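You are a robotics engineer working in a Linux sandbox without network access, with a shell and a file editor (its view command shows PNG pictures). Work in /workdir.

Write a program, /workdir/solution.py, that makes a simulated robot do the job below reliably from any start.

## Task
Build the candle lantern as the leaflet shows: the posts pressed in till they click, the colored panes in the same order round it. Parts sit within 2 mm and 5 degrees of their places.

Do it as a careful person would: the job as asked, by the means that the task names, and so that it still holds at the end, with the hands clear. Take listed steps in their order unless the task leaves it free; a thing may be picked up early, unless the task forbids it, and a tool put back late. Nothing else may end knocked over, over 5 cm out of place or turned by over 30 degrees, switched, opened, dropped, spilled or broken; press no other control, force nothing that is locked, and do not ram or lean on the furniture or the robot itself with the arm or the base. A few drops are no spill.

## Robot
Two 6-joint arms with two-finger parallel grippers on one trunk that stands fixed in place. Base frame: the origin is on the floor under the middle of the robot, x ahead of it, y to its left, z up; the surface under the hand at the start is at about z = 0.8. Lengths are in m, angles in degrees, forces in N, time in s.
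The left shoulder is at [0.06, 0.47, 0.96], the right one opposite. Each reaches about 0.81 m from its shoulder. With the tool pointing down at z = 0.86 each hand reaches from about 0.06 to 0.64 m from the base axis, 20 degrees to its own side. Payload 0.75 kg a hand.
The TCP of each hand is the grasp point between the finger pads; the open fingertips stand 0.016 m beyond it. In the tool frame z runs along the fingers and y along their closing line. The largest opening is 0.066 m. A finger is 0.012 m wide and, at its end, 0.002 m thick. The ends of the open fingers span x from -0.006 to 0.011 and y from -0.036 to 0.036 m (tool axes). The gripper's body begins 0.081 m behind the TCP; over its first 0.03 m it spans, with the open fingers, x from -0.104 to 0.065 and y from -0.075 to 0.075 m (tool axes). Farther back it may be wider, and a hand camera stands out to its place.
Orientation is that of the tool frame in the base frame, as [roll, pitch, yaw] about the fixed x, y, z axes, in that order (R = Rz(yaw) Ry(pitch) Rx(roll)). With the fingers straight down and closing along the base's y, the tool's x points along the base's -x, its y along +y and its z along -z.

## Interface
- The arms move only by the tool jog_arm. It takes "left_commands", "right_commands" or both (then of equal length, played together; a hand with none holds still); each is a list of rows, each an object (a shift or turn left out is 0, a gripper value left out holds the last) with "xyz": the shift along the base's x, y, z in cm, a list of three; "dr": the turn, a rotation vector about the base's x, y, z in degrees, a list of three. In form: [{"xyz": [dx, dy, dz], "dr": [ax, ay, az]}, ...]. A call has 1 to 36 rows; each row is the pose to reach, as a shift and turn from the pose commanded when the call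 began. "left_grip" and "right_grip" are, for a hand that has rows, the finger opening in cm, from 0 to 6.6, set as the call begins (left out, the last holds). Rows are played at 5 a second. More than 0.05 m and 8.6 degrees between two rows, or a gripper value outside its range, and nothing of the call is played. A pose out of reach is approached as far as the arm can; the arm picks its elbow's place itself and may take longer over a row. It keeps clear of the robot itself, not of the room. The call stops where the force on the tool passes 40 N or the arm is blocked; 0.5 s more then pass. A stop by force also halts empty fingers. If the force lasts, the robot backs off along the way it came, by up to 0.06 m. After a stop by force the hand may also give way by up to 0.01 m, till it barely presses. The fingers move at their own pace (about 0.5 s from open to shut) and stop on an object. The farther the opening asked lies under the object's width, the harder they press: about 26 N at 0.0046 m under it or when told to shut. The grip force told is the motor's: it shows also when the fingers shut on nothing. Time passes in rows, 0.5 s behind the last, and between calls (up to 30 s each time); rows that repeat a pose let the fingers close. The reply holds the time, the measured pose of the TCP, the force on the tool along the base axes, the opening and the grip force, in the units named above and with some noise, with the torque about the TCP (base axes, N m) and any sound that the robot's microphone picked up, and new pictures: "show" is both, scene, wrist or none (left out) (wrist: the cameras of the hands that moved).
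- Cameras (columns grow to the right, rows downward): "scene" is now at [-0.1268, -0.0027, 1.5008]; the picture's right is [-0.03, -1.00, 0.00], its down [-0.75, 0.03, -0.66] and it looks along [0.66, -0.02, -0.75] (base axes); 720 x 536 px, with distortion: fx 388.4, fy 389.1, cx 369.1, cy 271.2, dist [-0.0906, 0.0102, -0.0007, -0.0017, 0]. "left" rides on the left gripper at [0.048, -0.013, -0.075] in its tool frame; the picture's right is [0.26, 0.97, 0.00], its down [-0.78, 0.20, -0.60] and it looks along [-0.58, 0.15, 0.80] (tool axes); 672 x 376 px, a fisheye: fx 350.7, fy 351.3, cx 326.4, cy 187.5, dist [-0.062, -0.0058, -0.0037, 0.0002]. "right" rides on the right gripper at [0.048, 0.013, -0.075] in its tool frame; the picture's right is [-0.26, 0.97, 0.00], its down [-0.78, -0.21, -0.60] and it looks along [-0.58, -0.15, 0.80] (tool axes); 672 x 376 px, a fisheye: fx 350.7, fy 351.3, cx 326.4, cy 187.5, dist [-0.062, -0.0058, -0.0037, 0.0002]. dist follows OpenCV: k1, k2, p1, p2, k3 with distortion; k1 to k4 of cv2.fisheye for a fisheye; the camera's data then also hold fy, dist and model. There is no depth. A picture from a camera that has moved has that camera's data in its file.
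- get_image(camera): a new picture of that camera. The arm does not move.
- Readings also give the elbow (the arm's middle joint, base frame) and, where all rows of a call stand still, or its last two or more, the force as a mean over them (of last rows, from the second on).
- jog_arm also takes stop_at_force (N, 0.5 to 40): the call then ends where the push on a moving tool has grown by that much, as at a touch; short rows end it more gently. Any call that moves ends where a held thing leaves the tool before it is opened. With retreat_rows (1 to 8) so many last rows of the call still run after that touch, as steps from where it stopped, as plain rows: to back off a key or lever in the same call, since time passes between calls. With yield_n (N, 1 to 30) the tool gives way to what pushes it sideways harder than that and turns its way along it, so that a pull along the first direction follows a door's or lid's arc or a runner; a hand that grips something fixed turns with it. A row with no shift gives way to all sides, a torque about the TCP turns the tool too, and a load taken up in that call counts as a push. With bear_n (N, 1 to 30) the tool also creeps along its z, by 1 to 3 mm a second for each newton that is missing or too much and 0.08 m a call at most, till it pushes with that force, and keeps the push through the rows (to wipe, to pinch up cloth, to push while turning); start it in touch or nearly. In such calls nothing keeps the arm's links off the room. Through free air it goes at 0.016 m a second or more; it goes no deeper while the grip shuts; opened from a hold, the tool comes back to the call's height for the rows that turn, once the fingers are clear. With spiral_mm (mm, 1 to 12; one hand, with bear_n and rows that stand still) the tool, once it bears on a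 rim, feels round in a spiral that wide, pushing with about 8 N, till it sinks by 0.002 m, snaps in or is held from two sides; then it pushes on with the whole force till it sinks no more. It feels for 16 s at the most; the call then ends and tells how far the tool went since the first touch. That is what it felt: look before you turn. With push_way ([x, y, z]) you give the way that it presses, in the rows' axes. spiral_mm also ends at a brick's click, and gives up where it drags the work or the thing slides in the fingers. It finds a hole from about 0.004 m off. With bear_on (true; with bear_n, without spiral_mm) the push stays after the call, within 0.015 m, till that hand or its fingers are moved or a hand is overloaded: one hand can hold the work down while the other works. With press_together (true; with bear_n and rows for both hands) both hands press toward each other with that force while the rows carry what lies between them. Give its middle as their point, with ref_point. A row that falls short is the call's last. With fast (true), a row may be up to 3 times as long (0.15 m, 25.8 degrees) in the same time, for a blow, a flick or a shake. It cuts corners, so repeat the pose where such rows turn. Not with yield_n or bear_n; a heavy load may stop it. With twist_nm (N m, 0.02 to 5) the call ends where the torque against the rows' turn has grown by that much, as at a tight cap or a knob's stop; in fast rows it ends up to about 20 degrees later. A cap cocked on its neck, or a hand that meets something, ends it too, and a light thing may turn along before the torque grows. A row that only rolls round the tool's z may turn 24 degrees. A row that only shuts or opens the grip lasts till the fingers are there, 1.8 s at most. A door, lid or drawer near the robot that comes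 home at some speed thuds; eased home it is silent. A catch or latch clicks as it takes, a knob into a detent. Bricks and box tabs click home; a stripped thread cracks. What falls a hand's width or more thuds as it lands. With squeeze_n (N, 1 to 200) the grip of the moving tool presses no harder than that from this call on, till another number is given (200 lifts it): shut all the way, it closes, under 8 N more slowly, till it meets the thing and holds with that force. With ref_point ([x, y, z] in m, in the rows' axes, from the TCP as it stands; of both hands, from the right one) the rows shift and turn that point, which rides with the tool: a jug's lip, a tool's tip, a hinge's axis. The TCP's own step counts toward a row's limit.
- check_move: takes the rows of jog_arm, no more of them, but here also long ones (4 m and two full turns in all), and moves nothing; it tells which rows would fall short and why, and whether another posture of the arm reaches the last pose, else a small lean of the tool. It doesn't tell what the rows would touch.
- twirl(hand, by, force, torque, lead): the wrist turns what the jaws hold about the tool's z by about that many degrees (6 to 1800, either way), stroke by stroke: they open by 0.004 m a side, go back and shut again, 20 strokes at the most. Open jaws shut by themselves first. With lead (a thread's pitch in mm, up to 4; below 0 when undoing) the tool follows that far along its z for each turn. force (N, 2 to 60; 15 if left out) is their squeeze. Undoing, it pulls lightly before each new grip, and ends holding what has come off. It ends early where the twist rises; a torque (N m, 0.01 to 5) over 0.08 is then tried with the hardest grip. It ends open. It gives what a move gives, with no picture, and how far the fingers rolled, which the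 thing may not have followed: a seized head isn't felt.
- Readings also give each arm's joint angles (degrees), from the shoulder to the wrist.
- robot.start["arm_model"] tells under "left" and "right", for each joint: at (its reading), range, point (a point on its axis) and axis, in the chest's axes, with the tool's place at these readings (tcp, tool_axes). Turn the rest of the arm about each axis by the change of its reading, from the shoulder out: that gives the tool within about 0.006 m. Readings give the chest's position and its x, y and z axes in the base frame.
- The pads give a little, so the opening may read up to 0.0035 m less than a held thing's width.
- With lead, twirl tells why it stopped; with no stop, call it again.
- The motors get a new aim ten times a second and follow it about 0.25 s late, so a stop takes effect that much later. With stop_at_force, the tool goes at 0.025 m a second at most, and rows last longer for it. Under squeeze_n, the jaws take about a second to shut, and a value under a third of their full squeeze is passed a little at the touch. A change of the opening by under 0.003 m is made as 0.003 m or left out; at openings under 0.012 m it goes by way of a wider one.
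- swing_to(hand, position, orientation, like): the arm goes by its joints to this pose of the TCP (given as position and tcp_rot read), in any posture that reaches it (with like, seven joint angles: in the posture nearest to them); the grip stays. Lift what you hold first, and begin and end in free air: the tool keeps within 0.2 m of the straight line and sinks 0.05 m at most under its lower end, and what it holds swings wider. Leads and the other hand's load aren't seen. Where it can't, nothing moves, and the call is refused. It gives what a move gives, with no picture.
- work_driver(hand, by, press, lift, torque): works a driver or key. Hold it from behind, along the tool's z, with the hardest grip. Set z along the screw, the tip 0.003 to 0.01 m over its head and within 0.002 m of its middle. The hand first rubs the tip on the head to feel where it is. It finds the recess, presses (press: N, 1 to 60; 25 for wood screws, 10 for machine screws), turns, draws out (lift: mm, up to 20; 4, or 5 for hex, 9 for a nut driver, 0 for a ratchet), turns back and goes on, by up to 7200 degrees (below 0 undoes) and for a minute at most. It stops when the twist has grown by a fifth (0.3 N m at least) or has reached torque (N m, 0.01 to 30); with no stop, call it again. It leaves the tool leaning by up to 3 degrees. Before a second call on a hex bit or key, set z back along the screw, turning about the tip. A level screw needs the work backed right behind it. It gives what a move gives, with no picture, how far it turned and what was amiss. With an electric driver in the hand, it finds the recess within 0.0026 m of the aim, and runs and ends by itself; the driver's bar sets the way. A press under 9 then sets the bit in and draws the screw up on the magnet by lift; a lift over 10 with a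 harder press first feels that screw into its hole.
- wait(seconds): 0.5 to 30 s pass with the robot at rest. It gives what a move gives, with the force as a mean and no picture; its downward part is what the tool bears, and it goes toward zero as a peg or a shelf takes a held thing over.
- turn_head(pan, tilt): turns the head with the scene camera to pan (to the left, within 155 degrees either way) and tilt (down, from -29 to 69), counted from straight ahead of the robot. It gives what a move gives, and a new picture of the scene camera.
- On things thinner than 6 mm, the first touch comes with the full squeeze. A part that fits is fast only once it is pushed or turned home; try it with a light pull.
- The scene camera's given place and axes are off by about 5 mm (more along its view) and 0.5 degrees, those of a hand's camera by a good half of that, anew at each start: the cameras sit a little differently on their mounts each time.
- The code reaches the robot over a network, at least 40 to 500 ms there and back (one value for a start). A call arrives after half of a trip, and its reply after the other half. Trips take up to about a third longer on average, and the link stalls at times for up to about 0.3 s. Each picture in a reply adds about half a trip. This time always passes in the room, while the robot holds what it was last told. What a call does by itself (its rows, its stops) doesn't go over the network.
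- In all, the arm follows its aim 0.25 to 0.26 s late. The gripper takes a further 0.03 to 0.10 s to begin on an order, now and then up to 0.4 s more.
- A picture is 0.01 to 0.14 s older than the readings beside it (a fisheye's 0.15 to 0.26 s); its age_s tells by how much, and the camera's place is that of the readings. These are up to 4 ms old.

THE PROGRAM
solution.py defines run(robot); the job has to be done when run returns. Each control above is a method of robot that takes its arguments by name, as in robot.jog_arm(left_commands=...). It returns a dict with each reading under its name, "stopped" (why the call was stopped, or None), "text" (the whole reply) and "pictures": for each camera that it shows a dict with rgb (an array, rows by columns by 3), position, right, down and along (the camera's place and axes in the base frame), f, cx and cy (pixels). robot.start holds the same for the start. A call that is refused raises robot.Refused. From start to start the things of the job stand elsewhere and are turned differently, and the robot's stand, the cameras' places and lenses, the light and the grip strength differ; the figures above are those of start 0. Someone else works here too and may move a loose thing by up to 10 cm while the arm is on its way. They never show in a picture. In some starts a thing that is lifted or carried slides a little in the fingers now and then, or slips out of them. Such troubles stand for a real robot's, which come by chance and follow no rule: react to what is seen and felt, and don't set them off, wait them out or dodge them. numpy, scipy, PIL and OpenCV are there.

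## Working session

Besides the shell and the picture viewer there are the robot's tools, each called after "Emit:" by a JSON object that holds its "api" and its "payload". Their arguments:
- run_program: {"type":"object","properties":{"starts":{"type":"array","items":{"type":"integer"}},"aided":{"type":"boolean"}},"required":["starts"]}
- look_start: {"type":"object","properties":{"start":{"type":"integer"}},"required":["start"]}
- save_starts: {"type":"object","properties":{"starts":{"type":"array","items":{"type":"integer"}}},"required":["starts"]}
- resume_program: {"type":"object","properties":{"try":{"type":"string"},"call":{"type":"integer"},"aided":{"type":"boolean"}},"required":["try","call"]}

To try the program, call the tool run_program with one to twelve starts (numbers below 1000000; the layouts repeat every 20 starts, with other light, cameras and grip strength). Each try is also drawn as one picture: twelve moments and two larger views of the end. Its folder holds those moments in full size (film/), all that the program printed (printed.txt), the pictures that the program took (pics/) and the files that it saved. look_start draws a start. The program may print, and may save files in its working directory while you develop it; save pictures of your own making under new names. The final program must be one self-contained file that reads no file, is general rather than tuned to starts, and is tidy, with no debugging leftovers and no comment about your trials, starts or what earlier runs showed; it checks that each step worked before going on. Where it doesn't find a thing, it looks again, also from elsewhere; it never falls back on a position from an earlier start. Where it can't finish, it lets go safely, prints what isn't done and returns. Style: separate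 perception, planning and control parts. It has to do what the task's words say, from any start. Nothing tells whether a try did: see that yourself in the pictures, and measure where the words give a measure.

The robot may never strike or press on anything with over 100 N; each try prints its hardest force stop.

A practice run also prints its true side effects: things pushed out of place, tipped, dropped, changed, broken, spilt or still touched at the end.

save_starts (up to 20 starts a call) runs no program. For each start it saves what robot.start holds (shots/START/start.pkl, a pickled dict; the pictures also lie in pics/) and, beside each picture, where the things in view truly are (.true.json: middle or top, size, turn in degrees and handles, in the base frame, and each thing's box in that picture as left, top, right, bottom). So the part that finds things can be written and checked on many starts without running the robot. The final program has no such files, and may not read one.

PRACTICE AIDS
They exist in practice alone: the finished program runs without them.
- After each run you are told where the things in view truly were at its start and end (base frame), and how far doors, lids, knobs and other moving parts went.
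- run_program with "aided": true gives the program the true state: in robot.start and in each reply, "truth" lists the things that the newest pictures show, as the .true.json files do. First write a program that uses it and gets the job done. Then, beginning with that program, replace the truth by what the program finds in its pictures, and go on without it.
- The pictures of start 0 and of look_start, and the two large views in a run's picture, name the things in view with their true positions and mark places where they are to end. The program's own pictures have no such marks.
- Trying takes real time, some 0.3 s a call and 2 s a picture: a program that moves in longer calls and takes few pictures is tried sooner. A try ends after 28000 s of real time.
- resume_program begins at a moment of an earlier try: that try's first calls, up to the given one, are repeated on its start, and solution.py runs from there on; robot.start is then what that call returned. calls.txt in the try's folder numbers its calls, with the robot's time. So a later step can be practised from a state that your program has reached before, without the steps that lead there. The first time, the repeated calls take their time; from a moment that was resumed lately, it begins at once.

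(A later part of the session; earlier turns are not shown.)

```bash
cd /workdir; ls; wc -l src/*.py; ls runs | tail -5
```

```text
__pycache__
dev
final_v029.py
pics
runs
shots
solution.py
src
src_v021
src_v022
src_v025
src_v027
src_v028
src_v029
start0
tmp
   361 src/a_geometry.py
    80 src/b_picture.py
   331 src/c_belief.py
   184 src/d_survey.py
   470 src/g_plan.py
   233 src/m_arm.py
   477 src/p_job.py
  2136 total
031_start64
031_start66
031_start68
031_start72
031_start73
```

```bash
cd /workdir; cat src/a_*.py src/b_*.py
```

```text
"""Builds the candle lantern: candle, four posts, four panes, top.

Lengths are in metres and angles in radians unless a name says otherwise. A pose is a 4 x 4 matrix.
The file has five parts: geometry, perception, planning, control and the job itself.
"""
import itertools
from dataclasses import dataclass, replace
from typing import NamedTuple

import cv2
import numpy as np
from scipy.spatial import ConvexHull
from scipy.spatial.transform import Rotation

# ======================================================================================
# Geometry: poses, the arms and the parts
# ======================================================================================

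MM, DEG = 0.001, np.pi / 180
HANDS = ("left", "right")
OTHER = dict(zip(HANDS, HANDS[::-1]))
X, Y, Z = np.eye(3)
CORNERS = ((1, 1), (-1, 1), (-1, -1), (1, -1))
TABLE, MAT_TOP, PLINTH_TOP = 0.8, 0.808, 0.818
MAT_HALF, PLINTH_HALF = np.array([102.5, 160]) * MM, 62 * MM


def unit(v):
    return v / (np.linalg.norm(v, axis=-1, keepdims=True) + 1e-12)


def wrap(angle, period=2 * np.pi):
    return (angle + period / 2) % period - period / 2


def shift(x=0.0, y=0.0, z=0.0):
    pose = np.eye(4)
    pose[:3, 3] = x, y, z
    return pose


def turn(vector):
    pose = np.eye(4)
    pose[:3, :3] = cv2.Rodrigues(np.asarray(vector, float))[0]
    return pose


def posed(rotation, place):
    pose = shift(*place)
    pose[:3, :3] = rotation[:3, :3]
    return pose


def inverse(pose):
    return posed(pose[:3, :3].T, -pose[:3, :3].T @ pose[:3, 3])


def apply(pose, points):
    return np.asarray(points) @ pose[:3, :3].T + pose[:3, 3]


def nudge(step):
    """The pose of a six-vector: a shift, then a rotation vector."""
    return posed(turn(step[3:]), step[:3])


def step_of(pose):
    return np.r_[pose[:3, 3], Rotation.from_matrix(pose[:3, :3]).as_rotvec()]


def raised(pose, height):
    return shift(z=height) @ pose


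def level(x, y, z, yaw):
    return posed(turn(Z * yaw), (x, y, z))


def yaw_of(pose):
    return np.arctan2(pose[1, 0], pose[0, 0])


def lean_of(pose):
    return np.arccos(np.clip(pose[2, 2], -1, 1))


def between(start, end, share):
    step = step_of(end @ inverse(start))[3:]
    return posed(turn(step * share) @ start, start[:3, 3] + share * (end - start)[:3, 3])


def gap_between(first, second):
    """Distance and angle between two poses."""
    step = step_of(inverse(first) @ second)
    return np.linalg.norm(step[:3]), np.linalg.norm(step[3:])


def within(frame, half, place):
    return bool(np.all(np.abs(apply(inverse(frame), place)[:2]) <= half))


def spread(across, up, tilt, yaw):
    """Standard deviations of a pose, from millimetres and degrees."""
    return np.array([across * MM, across * MM, up * MM, tilt * DEG, tilt * DEG, yaw * DEG])


class Linkage:
    """Kinematics of one arm. Joints: shoulder pan, shoulder lift, elbow, and three of the wrist."""

    UPPER, OFFSET, FORE, HAND = 0.3, 0.06, 0.3, 0.2
    LOW = np.array([-165, -95, 22, -165, 12, -166]) * DEG
    HIGH = np.array([165, 67, 150, 165, 120, 166]) * DEG
    ROOMY = np.array([10, 5, 28, 90, 8, 25]) * DEG

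    def __init__(self, hand):
        side = 1 if hand == "left" else -1
        self.shoulder = np.array([0.06, 0.47 * side, 0.96])
        self.axes = np.array([-side * Z, Y, Y, -side * Z, Y, -side * Z])
        self.links = [shift(*self.shoulder), shift(), shift(self.OFFSET, 0, self.UPPER),
                      shift(z=self.FORE), shift(), shift()]
        self.sense = -side

    def frames(self, joints):
        """The frame behind each joint, and the tool's frame last."""
        pose, frames = np.eye(4), []
        for link, axis, angle in zip(self.links, self.axes, joints):
            pose = pose @ link @ turn(axis * angle)
            frames.append(pose)
        return frames + [pose @ shift(z=self.HAND)]

    def tool(self, joints):
        return self.frames(joints)[-1]

    def jacobian(self, joints, point):
        """How a point that rides with the tool shifts and turns with each joint."""
        frames = np.array(self.frames(joints)[:6])
        axes = np.einsum("nij,nj->ni", frames[:, :3, :3], self.axes)
        return np.c_[np.cross(axes, point - frames[:, :3, 3]), axes].T

    def solve(self, poses):
        """Joint angles for tool poses, elbow up. Out of reach, the elbow comes out below its limit."""
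        wrist = poses[..., :3, 3] - self.HAND * poses[..., :3, 2] - self.shoulder
        x, y, z = np.moveaxis(wrist, -1, 0)
        upper, bend = np.hypot(self.UPPER, self.OFFSET), np.arctan2(self.OFFSET, self.UPPER)
        cosine = (np.sum(wrist ** 2, -1) - upper ** 2 - self.FORE ** 2) / (2 * upper * self.FORE)
        pan, elbow = np.arctan2(y, x), np.arccos(np.clip(cosine, -1, 1))
        upper_pitch = (np.arctan2(np.hypot(x, y), z)
                       - np.arctan2(self.FORE * np.sin(elbow), upper + self.FORE * np.cos(elbow)))
        pitch = upper_pitch + elbow
        along = np.stack([np.sin(pitch) * np.cos(pan), np.sin(pitch) * np.sin(pan), np.cos(pitch)], -1)
        across = np.stack([-np.sin(pan), np.cos(pan), 0 * pan], -1)
        rest = np.stack([np.cross(across, along), across, along], -2) @ poses[..., :3, :3]
        return np.stack([self.sense * pan, upper_pitch - bend, elbow + bend,
                         self.sense * np.arctan2(rest[..., 1, 2], rest[..., 0, 2]),
                         np.arccos(np.clip(rest[..., 2, 2], -1, 1)),
                         self.sense * np.arctan2(rest[..., 2, 1], -rest[..., 2, 0])], -1)

    def strain(self, poses, spare=0.0):
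        """A cost that grows toward the joints' limits; infinite without the spare share of room to them."""
        joints = self.solve(poses)
        room = np.minimum(joints - self.LOW, self.HIGH - joints) / self.ROOMY
        return np.where(room.min(-1) > spare, 2 * np.sum(np.maximum(1 - room, 0) ** 2, -1), np.inf)


class Solid(NamedTuple):
    """A box, or with an axis the cylinder inside it."""
    low: np.ndarray
    high: np.ndarray
    axis: int
    colour: str

    def corners(self):
        if self.axis is None:
            return np.array(list(itertools.product(*zip(self.low, self.high))))
        angle, (u, v, w) = np.arange(0, 360, 30)[:, None] * DEG, np.eye(3)[[self.axis - 2, self.axis - 1, self.axis]]
        ring = np.cos(angle) * u + np.sin(angle) * v
        return (self.low + self.high) / 2 + np.vstack([ring - w, ring + w]) * (self.high - self.low) / 2


class Shape:
    """The edges by which a part is recognised and the solids that hide things, given in millimetres."""

    def __init__(self, colour=None):
        self.colour, self.edges, self.solids = colour, [], []

    @staticmethod
    def sampled(start, end):
        start, end = np.array(start, float), np.array(end, float)
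        count = max(2, int(np.linalg.norm(end - start) - 1))
        along = (np.arange(count)[:, None] + 1) / (count + 1)
        return np.c_[(start + along * (end - start)) * MM, np.tile(unit(end - start), (count, 1))]

    def line(self, start, end):
        self.edges.append(self.sampled(start, end))

    def rectangle(self, x, y, z, half_x, half_y):
        corners = [(x + i * half_x, y + j * half_y, z) for i, j in CORNERS]
        for k in range(4):
            self.line(corners[k - 1], corners[k])

    def circle(self, centre, radius, axis=2):
        u, v = np.eye(3)[[axis - 2, axis - 1]]
        angle = np.linspace(0, 2 * np.pi, int(2 * np.pi * radius), endpoint=False)[:, None]
        self.edges.append(np.c_[(centre + radius * (np.cos(angle) * u + np.sin(angle) * v)) * MM,
                                np.cos(angle) * v - np.sin(angle) * u])

    def solid(self, low, high, axis=None, colour=None):
        self.solids.append(Solid(np.array(low) * MM, np.array(high) * MM, axis, colour or self.colour))

    def box(self, half_x, half_y, bottom, top):
        self.solid((-half_x, -half_y, bottom), (half_x, half_y, top))
        for z in (bottom, top):
            self.rectangle(0, 0, z, half_x, half_y)
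        for i, j in CORNERS:
            self.line((i * half_x, j * half_y, bottom), (i * half_x, j * half_y, top))

    def joined(self, other, pose):
        """This shape with another that is fixed to it, square and upright."""
        shape = Shape(self.colour)
        shape.edges = self.edges + [np.c_[apply(pose, edge[:, :3]), edge[:, 3:] @ pose[:3, :3].T] for edge in other.edges]
        shape.solids = self.solids + [Solid(*np.sort(apply(pose, [solid.low, solid.high]), axis=0), solid.axis, solid.colour)
                                      for solid in other.solids]
        return shape

    def outline(self, eye):
        """Edge points a millimetre apart with their directions, the flanks of the cylinders included."""
        edges = list(self.edges)
        for low, high, axis, _ in self.solids:
            if axis is not None:
                way, centre, radius = np.eye(3)[axis], (low + high) / 2, (high - low)[axis - 1] / 2
                out = (eye - centre) * (1 - way)
                cosine = min(1.0, radius / np.linalg.norm(out))
                half = way * (high - low) / 2
                for side in (-1, 1):
                    flank = centre + radius * (cosine * unit(out) + side * np.sqrt(1 - cosine ** 2)
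                                               * np.cross(way, unit(out)))
                    edges.append(self.sampled((flank - half) / MM, (flank + half) / MM))
        edges = np.vstack(edges)
        return edges[:, :3], edges[:, 3:]

    def cloud(self):
        """A thinned set of points on the part."""
        return self.outline(np.ones(3))[0][::7]

    def distance(self, points):
        """How near the points come to the solids; negative inside them."""
        low, high = np.array([solid[:2] for solid in self.solids]).transpose(1, 0, 2)
        points = points[np.all((points > low.min(0) - 0.04) & (points < high.max(0) + 0.04), axis=1), None]
        gaps = np.maximum(low - points, points - high)
        return np.min(np.linalg.norm(gaps.clip(0), axis=2) + gaps.max(2).clip(max=0), initial=0.04)

    def hides(self, points, eye, margin):
        """Which points lie behind the solids, grown by the margin, as seen from the eye."""
        rays = eye - points + 1e-9
        hidden = np.zeros(len(points), bool)
        for low, high, axis, _ in self.solids:
            near, far = np.sort([(low - margin - points) / rays, (high + margin - points) / rays], axis=0)
            enter, leave = np.maximum(near.max(1), 0), np.minimum(far.min(1), 1)
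            if axis is not None:
                across = 1 - np.eye(3)[axis]
                start, way = (points - (low + high) / 2) * across, rays * across
                nearest = np.clip(-np.sum(start * way, 1) / np.sum(way * way, 1), enter, leave)
                gap = np.linalg.norm(start + nearest[:, None] * way, axis=1)
                leave = np.where(gap < (high - low)[axis - 1] / 2 + margin, leave, -1)
            hidden |= leave > enter
        return hidden


def plinth_shape():
    """Origin: the middle of the upper face."""
    shape = Shape("walnut")
    shape.box(62, 62, -18, 0)
    shape.circle((0, 0, 0), 20.85)
    for i, j in CORNERS:
        shape.rectangle(48 * i, 48 * j, 0, 4.85, 4.85)
    return shape


def post_shape():
    """Origin: the middle of the shoulder above the tenon."""
    shape = Shape("walnut")
    shape.solid((-4, -4, 0), (4, 4, 100))
    shape.solid((-3, -3, 100), (3, 3, 107), axis=2)
    shape.box(4.5, 4.5, -10, 0)
    for i, j in CORNERS:
        shape.solid(*np.sort([(2.05 * i, 2.05 * j, 0), (8 * i, 8 * j, 100)], axis=0))
        for x, y in ((8 * i, 2.05 * j), (2.05 * i, 8 * j), (8 * i, 8 * j)):
            shape.line((x, y, 0), (x, y, 100))
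        for z in (0, 100):
            shape.line((8 * i, 2.05 * j, z), (8 * i, 8 * j, z))
            shape.line((2.05 * i, 8 * j, z), (8 * i, 8 * j, z))
    return shape


def pane_shape():
    """Origin: the middle of the lower edge; x runs along it."""
    shape = Shape()
    shape.box(43, 1.5, 0, 98)
    return shape


def top_shape():
    """Origin: the middle of the underside; the handle lies along x."""
    shape = Shape("walnut")
    for z in (0, 8):
        shape.rectangle(0, 0, z, 62, 62)
        shape.rectangle(0, 0, z, 36, 36)
    for low, high in (((36, -62), (62, 62)), ((-62, -62), (-36, 62)), ((-62, 36), (62, 62)), ((-62, -62), (62, -36))):
        shape.solid((*low, 0), (*high, 8))
    for i, j in CORNERS:
        shape.circle((48 * i, 48 * j, 8), 3.8)
    shape.solid((-25, -7, 43), (25, 7, 57), axis=0, colour="white")
    for side in (-1, 1):
        shape.circle((25 * side, 0, 50), 7, axis=0)
        shape.solid(*np.sort([(25 * side, -2, 47), (50 * side, 2, 52)], axis=0), colour="gold")
        shape.solid(*np.sort([(45 * side, -2, 8), (50 * side, 2, 47)], axis=0), colour="gold")
    return shape


def candle_shape():
    """Origin: the middle of the underside."""
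    shape = Shape("white")
    shape.solid((-20, -20, 0), (20, 20, 22), axis=2, colour="gold")
    shape.solid((-19, -19, 22), (19, 19, 47), axis=2)
    for z, radius in ((0, 20), (22, 19), (48.3, 17.5)):
        shape.circle((0, 0, z), radius)
    return shape


def mat_shape():
    """The mat under a rack. Origin: the middle of the upper face; its long sides lie along y."""
    shape = Shape("mat")
    shape.box(*MAT_HALF / MM, -8, 0)
    return shape


def clutter_shape():
    """The room behind the mats that other tools and the leaflet take up. Origin: midway between the mats."""
    shape = Shape()
    shape.solid((145, -60, -50), (450, 800, 70))
    for front, top in ((115, 70), (145, 160), (180, 260)):
        shape.solid((front, -500, -50), (450, -60, top))
    return shape


def gripper_shape(margin):
    """The gripper's body and the wrist behind it, in the tool's frame."""
    shape = Shape()
    for low, high in (((-104, -75, -140), (65, 75, -81)), ((-60, -60, -260), (60, 60, -140))):
        shape.solid(np.array(low) - margin, np.array(high) + margin)
    return shape


PLINTH, POST, PANE, TOP, CANDLE = plinth_shape(), post_shape(), pane_shape(), top_shape(), candle_shape()
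MAT, CLUTTER, GRIPPER, GRIPPER_ROOM = mat_shape(), clutter_shape(), gripper_shape(0), gripper_shape(25)
MATS = ("post mat", "pane mat")

# Poses on a level surface: a post on its tenon, and parts on their sides with their middles over the origin.
POST_STANDING, POST_LYING = shift(z=10 * MM), shift(-50 * MM, 0, 8 * MM) @ turn(Y * 90 * DEG)
CANDLE_LYING = shift(-24 * MM, 0, 20 * MM) @ turn(Y * 90 * DEG)
PANE_LYING = shift(-49 * MM, 0, 1.5 * MM) @ turn(Y * 90 * DEG) @ turn(Z * 90 * DEG)


# ======================================================================================
# Perception: pictures, and the belief about arms and parts that is fitted to their edges
# ======================================================================================

class Picture:
    """One camera picture with its lens, and the edges in it."""

    DIRECTIONS = 8

    def __init__(self, data):
        self.rgb = data["rgb"].astype(np.float32)
        self.size = np.array(self.rgb.shape[1::-1])
        self.focal, self.centre = np.array([data["f"], data["fy"]]), np.array([data["cx"], data["cy"]])
        self.distortion, self.fisheye = np.array(data["dist"]), data["model"] == "fisheye"
        axes = np.array([data["right"], data["down"], data["along"]]).T
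        self.pose = posed(Rotation.from_matrix(axes).as_matrix(), data["position"])
        self.gaps = None

    def project(self, points):
        """Pixels of points that are given in the camera's frame."""
        xy, z, k = points[..., :2], points[..., 2:], self.distortion
        if self.fisheye:
            radius = np.linalg.norm(xy, axis=-1, keepdims=True) + 1e-12
            angle = np.minimum(np.arctan2(radius, z), 1.35)
            return xy / radius * angle * np.polyval([*k[::-1], 1], angle ** 2) * self.focal + self.centre
        xy = np.clip(xy / np.maximum(z, 0.01), -1.6, 1.6)
        square = np.sum(xy ** 2, axis=-1, keepdims=True)
        slant = np.array([k[3], k[2]])
        bent = xy * (np.polyval([k[4], k[1], k[0], 1], square) + 2 * (xy @ slant)[..., None]) + square * slant
        return bent * self.focal + self.centre

    def project_edges(self, points, directions):
        """Pixels of edge points, and the edges' normals there."""
        pixels = self.project(points)
        along = unit(self.project(points + 1e-4 * directions) - pixels)
        return pixels, along[..., ::-1] * (-1, 1)

    def sample(self, pixels):
        grid = pixels.astype(np.float32).reshape(len(pixels), -1, 2)
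        values = cv2.remap(self.rgb, grid, None, cv2.INTER_CUBIC, borderMode=cv2.BORDER_REPLICATE)
        return values.reshape(*pixels.shape[:-1], 3)

    def shows(self, pixels):
        inside = np.all((pixels > 4) & (pixels < self.size - 5), axis=-1)
        return inside & (np.linalg.norm(pixels - self.centre, axis=-1) < (335 if self.fisheye else np.inf))

    def edge_gaps(self, pixels, normals):
        """How far each pixel is from an edge that runs the same way."""
        if self.gaps is None:
            smooth = cv2.GaussianBlur(np.log(self.rgb + 20), None, 1.0)
            across, down = (cv2.Sobel(smooth, cv2.CV_32F, *order) / 8 for order in ((1, 0), (0, 1)))
            edges = cv2.Canny((across * 1000).astype(np.int16), (down * 1000).astype(np.int16), 18, 32,
                              L2gradient=True) > 0
            angle = np.arctan2(2 * np.sum(across * down, 2), np.sum(across ** 2 - down ** 2, 2)) / 2
            sector = np.pi / self.DIRECTIONS
            self.gaps = np.array([cv2.distanceTransform(
                np.uint8(~(edges & (np.abs(wrap(angle - k * sector, np.pi)) < sector))), cv2.DIST_L2, 3)
                for k in range(self.DIRECTIONS)])
        column, row = np.moveaxis(np.clip(np.rint(pixels), 0, self.size - 1).astype(int), -1, 0)
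        way = np.rint(np.arctan2(normals[..., 1], normals[..., 0]) / np.pi * self.DIRECTIONS).astype(int)
        return self.gaps[way % self.DIRECTIONS, row, column]

    def find_edges(self, pixels, normals, reach):
        """For each pixel, the offset along its normal to the most likely edge, and that edge's weight."""
        offsets = np.arange(-reach - 1.5, reach + 1.6, 0.25)
        line = pixels[:, None] + offsets[:, None] * normals[:, None]
        along = normals[:, None, ::-1] * (1, -1)
        profile = sum(self.sample(line + k * along) for k in (-1.2, 0, 1.2)) / 3
        slope = np.linalg.norm(profile[:, 6:] - profile[:, :-6], axis=2)
        offsets = offsets[3:-3]
        contrast = slope / (profile[:, 3:-3].mean(2) + 20)
        peaks = np.zeros(slope.shape, bool)
        peaks[:, 1:-1] = (slope[:, 1:-1] >= slope[:, :-2]) & (slope[:, 1:-1] > slope[:, 2:])
        merit = peaks * np.minimum(contrast, 0.3) * np.exp(-(offsets / reach) ** 2)
        rows, best = np.arange(len(pixels)), np.clip(merit.argmax(1), 1, len(offsets) - 2)
        before, peak, after = (slope[rows, best + k] for k in (-1, 0, 1))
        fine = np.clip((before - after) / (before - 2 * peak + after - 1e-9) / 2, -1, 1) * 0.25
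        return offsets[best] + fine, peaks[rows, best] * np.clip((contrast[rows, best] - 0.04) / 0.12, 0, 1)
```

```bash
cd /workdir; cat src/c_*.py src/d_*.py
```

```text
def finger_shape(side, hand):
    """The blade's outline at the tip; the finger on the camera's side shows other edges than its mate."""
    mirror = 1 if hand == "left" else -1
    near = (((8.5, -1.75, 14.4), (17.8, -22.9, -33)), ((7.8, -0.1, 14.5), (-0.4, 0.2, 15)),
            ((-1.2, 0.1, 15.2), (-17.6, -4.5, -29.9)))
    far = (((8.4, 1.2, 14.9), (17.2, 21.1, -29.6)), ((-1.8, 0.1, 13.5), (-16.7, 4.3, -27.6)))
    shape = Shape()
    for ends in (near if side == -mirror else far):
        shape.line(*np.array(ends) * (1, mirror, 1))
    return shape


FINGER_HULLS = [ConvexHull(MM * np.array(corners)) for corners in (
    [(8.5, 0, 15), (8.5, 2, 15), (-1.5, 0, 15), (18, 22, -31), (18, 3, -31), (-17, 4, -29),
     (-29, 8, -65), (23, 28, -60), (-29, 40, -65), (21, 4, -60)],
    [(18 + 11.5 * np.cos(a), y, -52 + 11.5 * np.sin(a)) for a in np.arange(0, 6.2, 0.5) for y in (4, 25)])]


def behind_finger(points, eye, margin):
    """Which points a finger hides; points and eye are in the frame of the finger on the side of +y."""
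    hidden = np.zeros(len(points), bool)
    for hull in FINGER_HULLS:
        normals, levels = hull.equations[:, :3], hull.equations[:, 3] - margin
        rate = (eye - points) @ normals.T + 1e-12
        crossing = -(points @ normals.T + levels) / rate
        hidden |= np.where(rate < 0, crossing, 0).max(1).clip(0) < np.where(rate > 0, crossing, 1).min(1).clip(max=1)
    return hidden


@dataclass
class Body:
    shape: Shape
    pose: np.ndarray
    parent: str = None
    slack: np.ndarray = None  # how far it may have slid unnoticed
    fast: bool = False        # it is one piece with its parent


@dataclass
class Sighting:
    """How well a part's edges matched a picture."""
    points: int = 0
    match: float = 0.0

    def __bool__(self):
        return self.points >= 12 and self.match > 0.5

    @property
    def clear(self):
        """It is beyond doubt."""
        return bool(self) and self.match > 0.66

    @property
    def missing(self):
        """It would have shown if it were there."""
        return self.points >= 25 and not self


class Belief:
    """A Kalman filter over the arms' joint offsets, the cameras' mounts and the poses of the parts.

    A part's pose is relative to its parent: the room, a hand, or the part that it is fixed to.
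    """

    OFFSET_SPREAD = np.array([0.8, 0.5, 0.5, 2.5, 1.6, 2.5]) * DEG
    MOUNT_SPREAD = spread(1.8, 1.8, 0.3, 0.3)
    PLAY_SPREAD = spread(0.4, 0.4, 0.15, 0.15)
    GRIP_SLACK = np.array([3 * MM, 0.3 * MM, 4 * MM, 0.5 * DEG, 4 * DEG, 0.5 * DEG])
    TABLE_SLACK = spread(6, 0, 0, 4)

    def __init__(self, mounts):
        self.mounts = mounts
        self.linkages = {hand: Linkage(hand) for hand in HANDS}
        self.joints, self.openings, self.newly_read = {}, {}, True
        self.bodies, self.blocks = {}, {}
        self.mean, self.covariance = np.zeros(0), np.zeros((0, 0))
        self.random = np.random.default_rng(0)
        for hand in HANDS:
            self.restart((hand, "offsets"), self.OFFSET_SPREAD)
            self.restart((hand, "mount"), self.MOUNT_SPREAD)
            self.restart((hand, "play"), self.PLAY_SPREAD)

    def restart(self, key, deviations):
        if key not in self.blocks:
            self.blocks[key] = slice(len(self.mean), len(self.mean) + 6)
            self.mean, self.covariance = np.pad(self.mean, (0, 6)), np.pad(self.covariance, (0, 6))
        block = self.blocks[key]
        self.mean[block] = self.covariance[block] = self.covariance[:, block] = 0
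        self.covariance[block, block] = np.diag(deviations ** 2)

    def doubt(self, key, deviations):
        self.covariance[self.blocks[key], self.blocks[key]] += np.diag(deviations ** 2)

    def doubt_together(self, names, deviations):
        """Adds an error that the poses of these parts share."""
        for first, second in itertools.product(names, names):
            self.covariance[self.blocks[first], self.blocks[second]] += np.diag(deviations ** 2)

    def place(self, name, shape, pose, deviations, parent=None):
        """Starts afresh with a part at this pose in the room."""
        slack = self.GRIP_SLACK if parent in HANDS else None if parent else self.TABLE_SLACK
        self.bodies[name] = Body(shape, inverse(self.pose(parent)) @ pose, parent, slack, fast=not deviations.any())
        self.restart(name, deviations)

    def children(self, parent):
        return [name for name, body in self.bodies.items() if body.parent == parent]

    def pieces(self, name):
        """A part and those that are fast to it."""
        return [name] + [child for child in self.children(name) if self.bodies[child].fast]

    def compound(self, name):
        shape = self.bodies[name].shape
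        for piece in self.pieces(name)[1:]:
            shape = shape.joined(self.bodies[piece].shape, self.bodies[piece].pose)
        return shape

    def middle(self, name):
        return apply(self.pose(name), self.compound(name).cloud().mean(0))

    def offsets(self, hand):
        return self.mean[self.blocks[hand, "offsets"]]

    def pose(self, name, state=None):
        """The pose in the room of a part, a hand's tool, a finger (hand, side) or a camera (hand, "mount")."""
        state = self.mean if state is None else state
        if name is None:
            return np.eye(4)
        if name in HANDS:
            tool = self.linkages[name].tool(self.joints[name] + state[self.blocks[name, "offsets"]])
            return tool @ nudge(state[self.blocks[name, "play"]])
        if name in self.bodies:
            body = self.bodies[name]
            pivot = shift() if body.parent in HANDS else shift(*body.pose[:3, 3])
            return self.pose(body.parent, state) @ pivot @ nudge(state[self.blocks[name]]) @ inverse(pivot) @ body.pose
        hand, which = name
        if which == "mount":
            mount, step = self.mounts[hand], state[self.blocks[name]]
            return self.pose(hand, state) @ posed(turn(step[3:]) @ mount, mount[:3, 3] + step[:3])
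        return self.pose(hand, state) @ shift(y=which * self.openings[hand] / 2)

    def relative(self, name, frame, state=None):
        return inverse(self.pose(frame, state)) @ self.pose(name, state)

    def chain(self, name):
        """The blocks of the state on which a pose depends."""
        if name is None:
            return set()
        if name in HANDS:
            return {(name, "offsets"), (name, "play")}
        if name in self.bodies:
            return {name} | self.chain(self.bodies[name].parent)
        return ({name} & set(self.blocks)) | self.chain(name[0])

    def linearised(self, name, frame, state):
        """A relative pose and its derivative by the state."""
        pose = self.relative(name, frame, state)
        slopes = np.zeros((6, len(state)))
        for key in self.chain(name) ^ self.chain(frame):
            for k in range(self.blocks[key].start, self.blocks[key].stop):
                varied = state.copy()
                varied[k] += 1e-6
                change = (inverse(pose) @ self.relative(name, frame, varied) - np.eye(4)) / 1e-6
                slopes[:, k] = *change[:3, 3], change[2, 1], change[0, 2], change[1, 0]
        return pose, slopes

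    def uncertainty(self, name, frame):
        slopes = self.linearised(name, frame, self.mean)[1]
        return slopes @ self.covariance @ slopes.T + 1e-12 * np.eye(6)

    def correct(self, name, frame, pose, information, gradient):
        """Takes in a measured relative pose, given as a quadratic cost about that pose."""
        state = self.mean
        for _ in range(3):
            predicted, slopes = self.linearised(name, frame, state)
            shared = self.covariance @ slopes.T
            gain = shared @ np.linalg.inv(np.eye(6) + information @ slopes @ shared)
            miss = step_of(inverse(pose) @ predicted) + slopes @ (self.mean - state)
            state = self.mean - gain @ (gradient + information @ miss)
        self.mean = state
        self.covariance = self.covariance - gain @ information @ shared.T
        self.covariance = (self.covariance + self.covariance.T) / 2

    def observe(self, hand, picture, names):
        """Fits the named parts to a hand's picture, one after the other, and tells how well each was seen."""
        for each in HANDS * self.newly_read:
            self.restart((each, "play"), self.PLAY_SPREAD)
        self.newly_read = False
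        if self.openings[hand] > 40 * MM:
            for side in (-1, 1):
                self.track(hand, picture, (hand, side), finger_shape(side, hand))
        return {name: self.track(hand, picture, name, self.compound(name)) for name in names}

    def tell_ends(self, hand, picture, name):
        """Turns a lying post end for end if the paler stub, its tenon, shows where the pin was believed."""
        heights = np.array([(-3, -5, -7), (103, 105, 107)])[..., None] * MM
        stubs = apply(self.pose(name), heights * Z) + 3 * MM * Z
        tenon, pin = picture.sample(picture.project(apply(inverse(self.pose((hand, "mount"))), stubs)))[..., 2].max(1)
        if pin > tenon:
            self.place(name, POST, self.pose(name) @ shift(z=100 * MM) @ turn(X * np.pi), spread(3, 1.5, 2, 2))

    def unhidden(self, name, camera, points):
        """Which points of a part, given in the camera's frame, neither a hand nor another part hides."""
        clear = np.ones(len(points), bool)
        if name in self.bodies:
            points = points - 0.5 * MM * unit(points)
            for hand, side in itertools.product(HANDS, (-1, 1)):
                view = np.diag([1, side, 1, 1]) @ self.relative(camera, (hand, side))
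                margin = 0.0 if self.bodies[name].parent == hand == camera[0] else 1.2 * MM
                clear &= ~behind_finger(apply(view, points), view[:3, 3], margin)
            view = self.relative(camera, OTHER[camera[0]])
            clear &= ~GRIPPER.hides(apply(view, points), view[:3, 3], 0)
            for other in self.bodies.keys() - {*self.pieces(name), *MATS}:
                view = self.relative(camera, other)
                margin = 0.0 if self.bodies[name].parent == other else 0.8 * MM
                clear &= ~self.bodies[other].shape.hides(apply(view, points), view[:3, 3], margin)
        return clear

    def visible_edges(self, picture, camera, name, shape, pose):
        """Evenly spaced edge points of a part at this pose before the camera that can be told apart."""
        eye = inverse(pose)[:3, 3]
        points, directions = shape.outline(eye)
        pixels = picture.project(apply(pose, points))
        lengths = np.linalg.norm(picture.project(apply(pose, points + MM * directions)) - pixels, axis=1)
        keep = (np.diff(np.cumsum(lengths) // 4.5, prepend=0) > 0) & picture.shows(pixels)
        points, directions = points[keep], directions[keep]
        keep = ~shape.hides(points, eye, -0.1 * MM) & self.unhidden(name, camera, apply(pose, points))
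        points, directions = points[keep], directions[keep]
        pixels, normals = picture.project_edges(apply(pose, points), directions @ pose[:3, :3].T)
        apart = pixels[None] - pixels[:, None]
        across = np.abs(np.sum(apart * normals[:, None], 2))
        crowded = np.any((np.linalg.norm(apart, axis=2) < 4.2) & (across > 0.5) & (across < 3)
                         & (np.abs(normals @ normals.T) > 0.97), axis=1)
        aside = 0.3 * MM * unit(np.cross(directions, points - eye))
        inner = np.all([shape.hides(2 * points - eye + side * aside, eye, 0) for side in (-1, 1)], axis=0)
        return points[~(crowded & inner)], directions[~(crowded & inner)]

    def track(self, hand, picture, name, shape):
        """Fits one part. If it matches clearly better where it may have slid to, that place is taken."""
        camera = (hand, "mount")

        def fitted():
            fit = EdgeFit(picture, self.relative(name, camera), self.uncertainty(name, camera),
                          lambda pose: self.visible_edges(picture, camera, name, shape, pose))
            fit.run(self.random)
            return fit

        fit = fitted()
        if name in self.bodies and self.bodies[name].slack is not None and fit.sighting.match < 0.93:
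            covariance = self.covariance.copy()
            self.doubt(name, self.bodies[name].slack)
            moved = fitted()
            telling = moved.sighting.points >= 45 or self.bodies[name].parent == hand
            if telling and moved.sighting and moved.sighting.match > fit.sighting.match + 0.06:
                fit = moved
            else:
                self.covariance = covariance
        if fit.sighting:
            self.correct(name, camera, fit.pose, fit.information, fit.gradient)
        return fit.sighting


class EdgeFit:
    """Finds the pose of one part before a camera, near a predicted one, at which its edges lie on the picture's."""

    EDGE_NOISE, INDEPENDENT_POINTS = 0.4, 40

    def __init__(self, picture, predicted, covariance, edges_at):
        self.picture, self.predicted, self.covariance, self.edges_at = picture, predicted, covariance, edges_at
        self.pose, self.sighting = predicted, Sighting()
        self.information = self.gradient = self.points = self.directions = None

    def pixels(self):
        return self.picture.project_edges(apply(self.pose, self.points), self.directions @ self.pose[:3, :3].T)

    def slopes(self):
        """How each edge pixel moves with a step of the pose."""
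        def at(step):
            return self.picture.project(apply(self.pose @ nudge(step), self.points))
        return np.stack([at(step) - at(0 * step) for step in 1e-6 * np.eye(6)], axis=-1) / 1e-6

    def search(self, random):
        """Tries many poses within the uncertainty and narrows in on the best."""
        root = np.linalg.cholesky(self.covariance)
        slopes = self.slopes().reshape(-1, 6) @ root
        stiffness = slopes.T @ slopes / len(self.points)
        blur = np.sqrt(np.trace(stiffness))
        if blur < 1.5:
            return
        some = random.permutation(len(self.points))[:70]
        points, normals = self.points[some], self.pixels()[1][some]
        draws = 1.2 * random.standard_normal((int(np.clip(400 * blur, 1000, 9000)), 6))
        for tolerance in [t for t in (10, 6, 4) if t < blur] + [2.5, 2]:
            steps = draws @ root.T
            moved = np.einsum("kij,nj->kni", Rotation.from_rotvec(steps[:, 3:]).as_matrix(), points) + steps[:, None, :3]
            pixels = self.picture.project(apply(self.predicted, moved))
            hits = np.maximum(0, 1 - (self.picture.edge_gaps(pixels, normals[None]) / tolerance) ** 2)
            score = np.where(self.picture.shows(pixels), hits, 0.4).mean(1) - 0.004 * np.sum(draws ** 2, 1)
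            best = np.argsort(-score)[:40]
            self.pose = self.predicted @ nudge(steps[best[0]])
            scatter = np.linalg.inv(stiffness / (0.3 * tolerance) ** 2 + 4 * np.eye(6))
            draws = np.repeat(draws[best], 40, 0) + random.multivariate_normal(np.zeros(6), scatter, 1600)

    def refine(self, reach):
        pixels, normals = self.pixels()
        offsets, weights = self.picture.find_edges(pixels, normals, reach)
        slopes = np.einsum("ni,nik->nk", normals, self.slopes())
        prior = np.linalg.inv(self.covariance)
        strayed = step_of(inverse(self.predicted) @ self.pose)
        scale = min(1, self.INDEPENDENT_POINTS / (weights.sum() + 1e-9)) / self.EDGE_NOISE ** 2
        step = np.zeros(6)
        for _ in range(8):
            trust = scale * weights / (1 + ((slopes @ step - offsets) / (reach / 4)) ** 2)
            self.information = slopes.T * trust @ slopes
            step = np.linalg.solve(self.information + prior, slopes.T @ (trust * offsets) - prior @ strayed)
        misses = slopes @ step - offsets
        self.pose, self.gradient = self.pose @ nudge(step), slopes.T @ (trust * misses)
        self.sighting = Sighting(len(pixels), float(np.mean((np.abs(misses) < 1) & (weights > 0.1))))

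    def run(self, random):
        for reach in (None, 4, 2.5, 2):
            self.points, self.directions = self.edges_at(self.pose)
            if len(self.points) < 12:
                self.sighting = Sighting(len(self.points))
                return
            if reach is None:
                self.search(random)
            else:
                self.refine(reach)


class Guess(NamedTuple):
    """Where a survey takes a part to be, and how far that may be off."""
    pose: np.ndarray
    deviations: np.ndarray

    @property
    def rough(self):
        return self.deviations[0] > 4 * MM


class Survey:
    """Finds parts in a picture of the head's camera by their colours and silhouettes."""

    # Logarithms, counted from the mat's colour: red and blue over green, their spreads, and the range of green.
    COLOURS = {"mat": (0.0, 0.0, 0.025, 0.025, -0.45, 0.08), "table": (0.26, -0.24, 0.035, 0.04, -0.45, 0.3),
               "walnut": (0.4, -0.28, 0.045, 0.07, -1.0, -0.35), "white": (0.11, -0.06, 0.05, 0.07, -0.15, 0.55),
               "gold": (0.26, -0.76, 0.09, 0.18, -1.1, -0.2), "pink": (0.31, -0.02, 0.05, 0.05, -0.7, 0.1),
               "blue": (-0.09, 0.22, 0.05, 0.06, -0.6, 0.15), "green": (-0.05, -0.21, 0.05, 0.055, -0.7, 0.1),
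               "yellow": (0.21, -0.47, 0.045, 0.08, -0.25, 0.35), "other": (0.1, 0.0, 0.25, 0.25, -2.0, 0.6)}
    FEATURES = np.array([[1, 0, 0], [-1, -1, 1], [0, 1, 0]])
    TILE, MARGIN = 0.06, 300
    MAT_ERROR, FALLEN_ERROR, BUMP_ERROR = spread(3, 0.5, 0.2, 1), spread(8, 3, 5, 8), spread(4, 0, 8, 2)
    RACKS = {"post": (0, MM * np.array([(55, y, 12) for y in (-105, -35, 35, 105)])),
             "pane": (1, MM * np.array([(x, -65, 0) for x in (-75, -25, 25, 75)]))}

    def __init__(self, picture, earlier=None):
        """Whatever an earlier survey has left unexplained is taken for clutter."""
        self.picture, self.view = picture, inverse(picture.pose)
        self.maps = self.colour_maps()
        self.covered = 1 - self.maps["mat"] - self.maps["table"]
        self.floors = []
        self.mats = self.find_mats()
        self.floors = [(mat, MAT_HALF) for mat in self.mats]
        self.covered = np.zeros_like(self.covered)
        if earlier and gap_between(picture.pose, earlier.picture.pose)[1] < 0.2 * DEG:
            for colour, clutter in earlier.maps.items():
                self.maps[colour] *= 1 - cv2.dilate(clutter, np.ones((2, 2)))

    def pixels(self, points):
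        return self.picture.project(apply(self.view, points)) + self.MARGIN

    def colour_maps(self):
        """For each colour, how surely each pixel has it. The mats serve as the white balance."""
        ground = np.mgrid[0.28:0.62:0.01, -0.5:0.5:0.01, TABLE:1].reshape(3, -1).T
        logs = np.log(self.picture.sample(self.pixels(ground) - self.MARGIN).clip(0) + 8)
        red, blue, bright = (logs @ self.FEATURES).T
        wood = red - blue > np.median(red - blue)
        mat = np.median(logs[(red < np.median(red[wood]) - 0.15) & (bright > np.median(bright[wood]) - 0.5)], axis=0)
        logs, odds = np.log(self.picture.rgb + 8), {}
        for colour, (red, blue, red_spread, blue_spread, darkest, brightest) in self.COLOURS.items():
            light = np.clip(logs[..., 1:2] - mat[1], darkest, brightest)
            misses = (logs - np.minimum(mat + light + (red, 0, blue), np.log(255 + 8))) @ self.FEATURES
            squares = np.sum((misses / (red_spread, blue_spread, 0.06)) ** 2, axis=2)
            odds[colour] = (1 + squares / 8) ** -5.5 / (red_spread * blue_spread * (brightest - darkest))
        total = sum(odds.values())
        return {colour: np.pad(np.float32(value / total), self.MARGIN) for colour, value in odds.items()}

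    def resting(self, place, attitude):
        """The pose of a part that rests at this place: on the plinth, on a mat or on the bare table."""
        height = max((frame[2, 3] for frame, half in self.floors if within(frame, half, place)), default=TABLE)
        return shift(*place[:2], height) @ attitude

    def silhouette(self, patches, pose):
        """The corner in the picture and, by colour, the masks of convex patches (corners, colours) at this pose."""
        corners, colours = apply(pose, patches[0]), patches[1]
        outlines, names = self.pixels(corners), sorted(set(colours))
        corner = outlines.min((0, 1)).astype(int) - 4
        canvas = np.zeros((outlines.max((0, 1)).astype(int) + 6 - corner)[::-1], np.uint8)
        for k in np.argsort(-np.linalg.norm(apply(self.view, corners.mean(1)), axis=1)):
            hull = cv2.convexHull(np.int32((outlines[k] - corner) * 16))
            cv2.fillConvexPoly(canvas, hull, 1 + names.index(colours[k]), shift=4)
        return corner, {name: np.float32(canvas == 1 + k) for k, name in enumerate(names) if np.any(canvas == 1 + k)}

    def match(self, patches, place, attitude, reach):
        """Score, place and attitude of the best match within so many pixels of a place."""
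        pose = self.resting(place, attitude)
        (left, top), masks = self.silhouette(patches, pose)
        outside, scores = 1 - sum(masks.values()), 0
        window = np.s_[top - reach:top + outside.shape[0] + reach, left - reach:left + outside.shape[1] + reach]
        for colour, mask in masks.items():
            seen = self.maps[colour][window]
            own = cv2.matchTemplate(np.maximum(seen, 0.3 * self.covered[window]), mask, cv2.TM_CCORR)
            spill = cv2.matchTemplate(seen, cv2.dilate(mask, np.ones((7, 7))) * outside, cv2.TM_CCORR)
            scores += np.sqrt(mask.sum()) * own / (mask.sum() + spill)
        _, score, _, best = cv2.minMaxLoc(scores / sum(np.sqrt(mask.sum()) for mask in masks.values()))
        here, *aside = self.pixels(pose[:3, 3] + MM * np.array([0 * X, X, Y]))
        return score, place + MM * np.r_[np.linalg.solve((aside - here).T, np.array(best) - reach), 0], attitude

    def search(self, patches, attitudes, zone):
        """Score and pose of the best match in a zone (frame, half sides)."""
        frame, half = zone[0], np.array(zone[1])
        tile = min(self.TILE, 2 * half.min())
        reach, matches = int(tile / (3.2 * MM)), []

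        def ranked(candidates):
            return sorted((match for match in candidates if within(frame, half + 0.02, match[1])), key=lambda match: -match[0])

        rows = [(np.arange(count) - (count - 1) / 2) * tile for count in np.ceil(2 * half / tile)]
        for place in apply(frame, list(itertools.product(*rows, [0]))):
            if self.picture.shows(self.pixels(place) - self.MARGIN) and self.match(patches, place, attitudes[0], reach)[0] > 0.15:
                matches += ranked(self.match(patches, place, attitude, reach) for attitude in attitudes)[:1]
        for step in np.array([8, 4, 2, 1] * (len(attitudes) > 1)) * DEG:
            matches = [best for _, place, attitude in ranked(matches)[:4] for best in
                       ranked(self.match(patches, place, turn(Z * step * sense) @ attitude, 3) for sense in (0, -1, 1))[:1]]
        score, place, attitude = ranked(matches)[0] if matches else (0, frame[:3, 3], attitudes[0])
        return score, self.resting(place, attitude)

    def explain(self, patches, pose):
        """Takes a part that is found out of the colour maps."""
        (left, top), masks = self.silhouette(patches, pose)
        mask = cv2.dilate(sum(masks.values()), np.ones((3, 3)))
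        window = np.s_[top:top + mask.shape[0], left:left + mask.shape[1]]
        self.covered[window] = np.maximum(self.covered[window], mask)
        for colour in {*masks, "gold"}:
            self.maps[colour][window] *= 1 - mask

    @staticmethod
    def patches(parts):
        solids = [(apply(pose, np.resize(solid.corners(), (24, 3))), solid.colour or name.split()[0])
                  for name, shape, pose in parts for solid in shape.solids]
        return np.array([corners for corners, _ in solids]), [colour for _, colour in solids]

    def find_mats(self):
        """The mat of the posts and that of the panes, if both are seen."""
        attitudes = [level(0, 0, MAT_TOP - TABLE, yaw * DEG) for yaw in (0, -12, 12, -24, 24)]
        found = [self.search(self.patches([("mat", MAT, shift())]), attitudes, (shift(0.45, y, TABLE), (0.2, 0.2)))
                 for y in (0.3, -0.25)]
        return [pose for score, pose in found] if min(score for score, _ in found) > 0.35 else []

    def whereabouts(self, kind, heading):
        """How a kind of part may rest, the usual way first: the least score, the attitudes, the zone and the error."""
        def turned(attitude, full, step=15):
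            return [turn(Z * yaw * DEG) @ attitude for yaw in range(0, full, step)]

        posts, panes = self.mats
        bench = between(posts, panes, 0.5) @ shift(x=0.01), (0.19, gap_between(posts, panes)[0] / 2 + 0.26)
        post_rack, pane_rack = (posts @ shift(x=0.055), (0.005, 0.12)), (panes @ shift(y=-0.065), (0.09, 0.015))
        return {
            "plinth": [(0.4, turned(level(0, 0, 18 * MM, heading - 37.5 * DEG), 90), bench, spread(3, 0.5, 0.2, 2))],
            "top": [(0.4, turned(shift(), 180), bench, spread(3, 3, 3, 2))],
            "candle": [(0.52, [shift()] * 2, bench, spread(5, 4, 10, 0.1)),
                       (0.35, turned(CANDLE_LYING, 360, 30), bench, self.FALLEN_ERROR)],
            "post": [(0.33, [level(0, 0, 12 * MM, yaw_of(posts))], post_rack, spread(2.5, 1, 1.5, 3)),
                     (0.38, turned(POST_LYING, 180), bench, self.FALLEN_ERROR),
                     (0.4, [POST_STANDING] * 2, bench, spread(7, 2, 6, 20))],
            "pane": [(0.33, [level(0, 0, 0, yaw_of(panes) + 90 * DEG)], pane_rack, spread(2, 1, 1.5, 1.5)),
                     (0.4, turned(PANE_LYING, 180), bench, self.FALLEN_ERROR)],
        }[kind]

    def racked(self, kind, pose):
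        """The pose, put at the nearest place of the part's rack."""
        mat, places = self.RACKS[kind]
        places = apply(self.mats[mat], places)
        return posed(pose, places[np.linalg.norm(places - pose[:3, 3], axis=1).argmin()])

    def find(self, name, shape, fixed=(), heading=0.0, thorough=False):
        """Guesses at the pose of a part, which may have others (name, shape, pose) fixed to it.

        The first match will do, unless the search is thorough and the part is in no rack.
        """
        kind, patches, guesses = name.split()[-1], self.patches([(name, shape, shift()), *fixed]), []
        ways = self.whereabouts(kind, heading)
        for _ in range(1 + thorough):
            for index, (least, attitudes, zone, deviations) in enumerate(ways):
                score, pose = self.search(patches, attitudes, zone)
                self.score = score
                if score > least and index == 0 and kind in self.RACKS:
                    self.explain(patches, pose)
                    return [Guess(self.racked(kind, pose), np.hypot(deviations, thorough * self.BUMP_ERROR))]
                if score > least:
                    guesses.append(Guess(pose, deviations))
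                    if not thorough:
                        break
            for guess in guesses:
                self.explain(patches, guess.pose)
        return guesses

    def find_lantern(self, fixed, heading):
        """Guesses at the plinth, with the parts on it, turned by no more than an eighth from a heading."""
        guesses = self.find("plinth", PLINTH, fixed, heading)
        self.floors += [(guess.pose, PLINTH_HALF) for guess in guesses]
        return guesses
```

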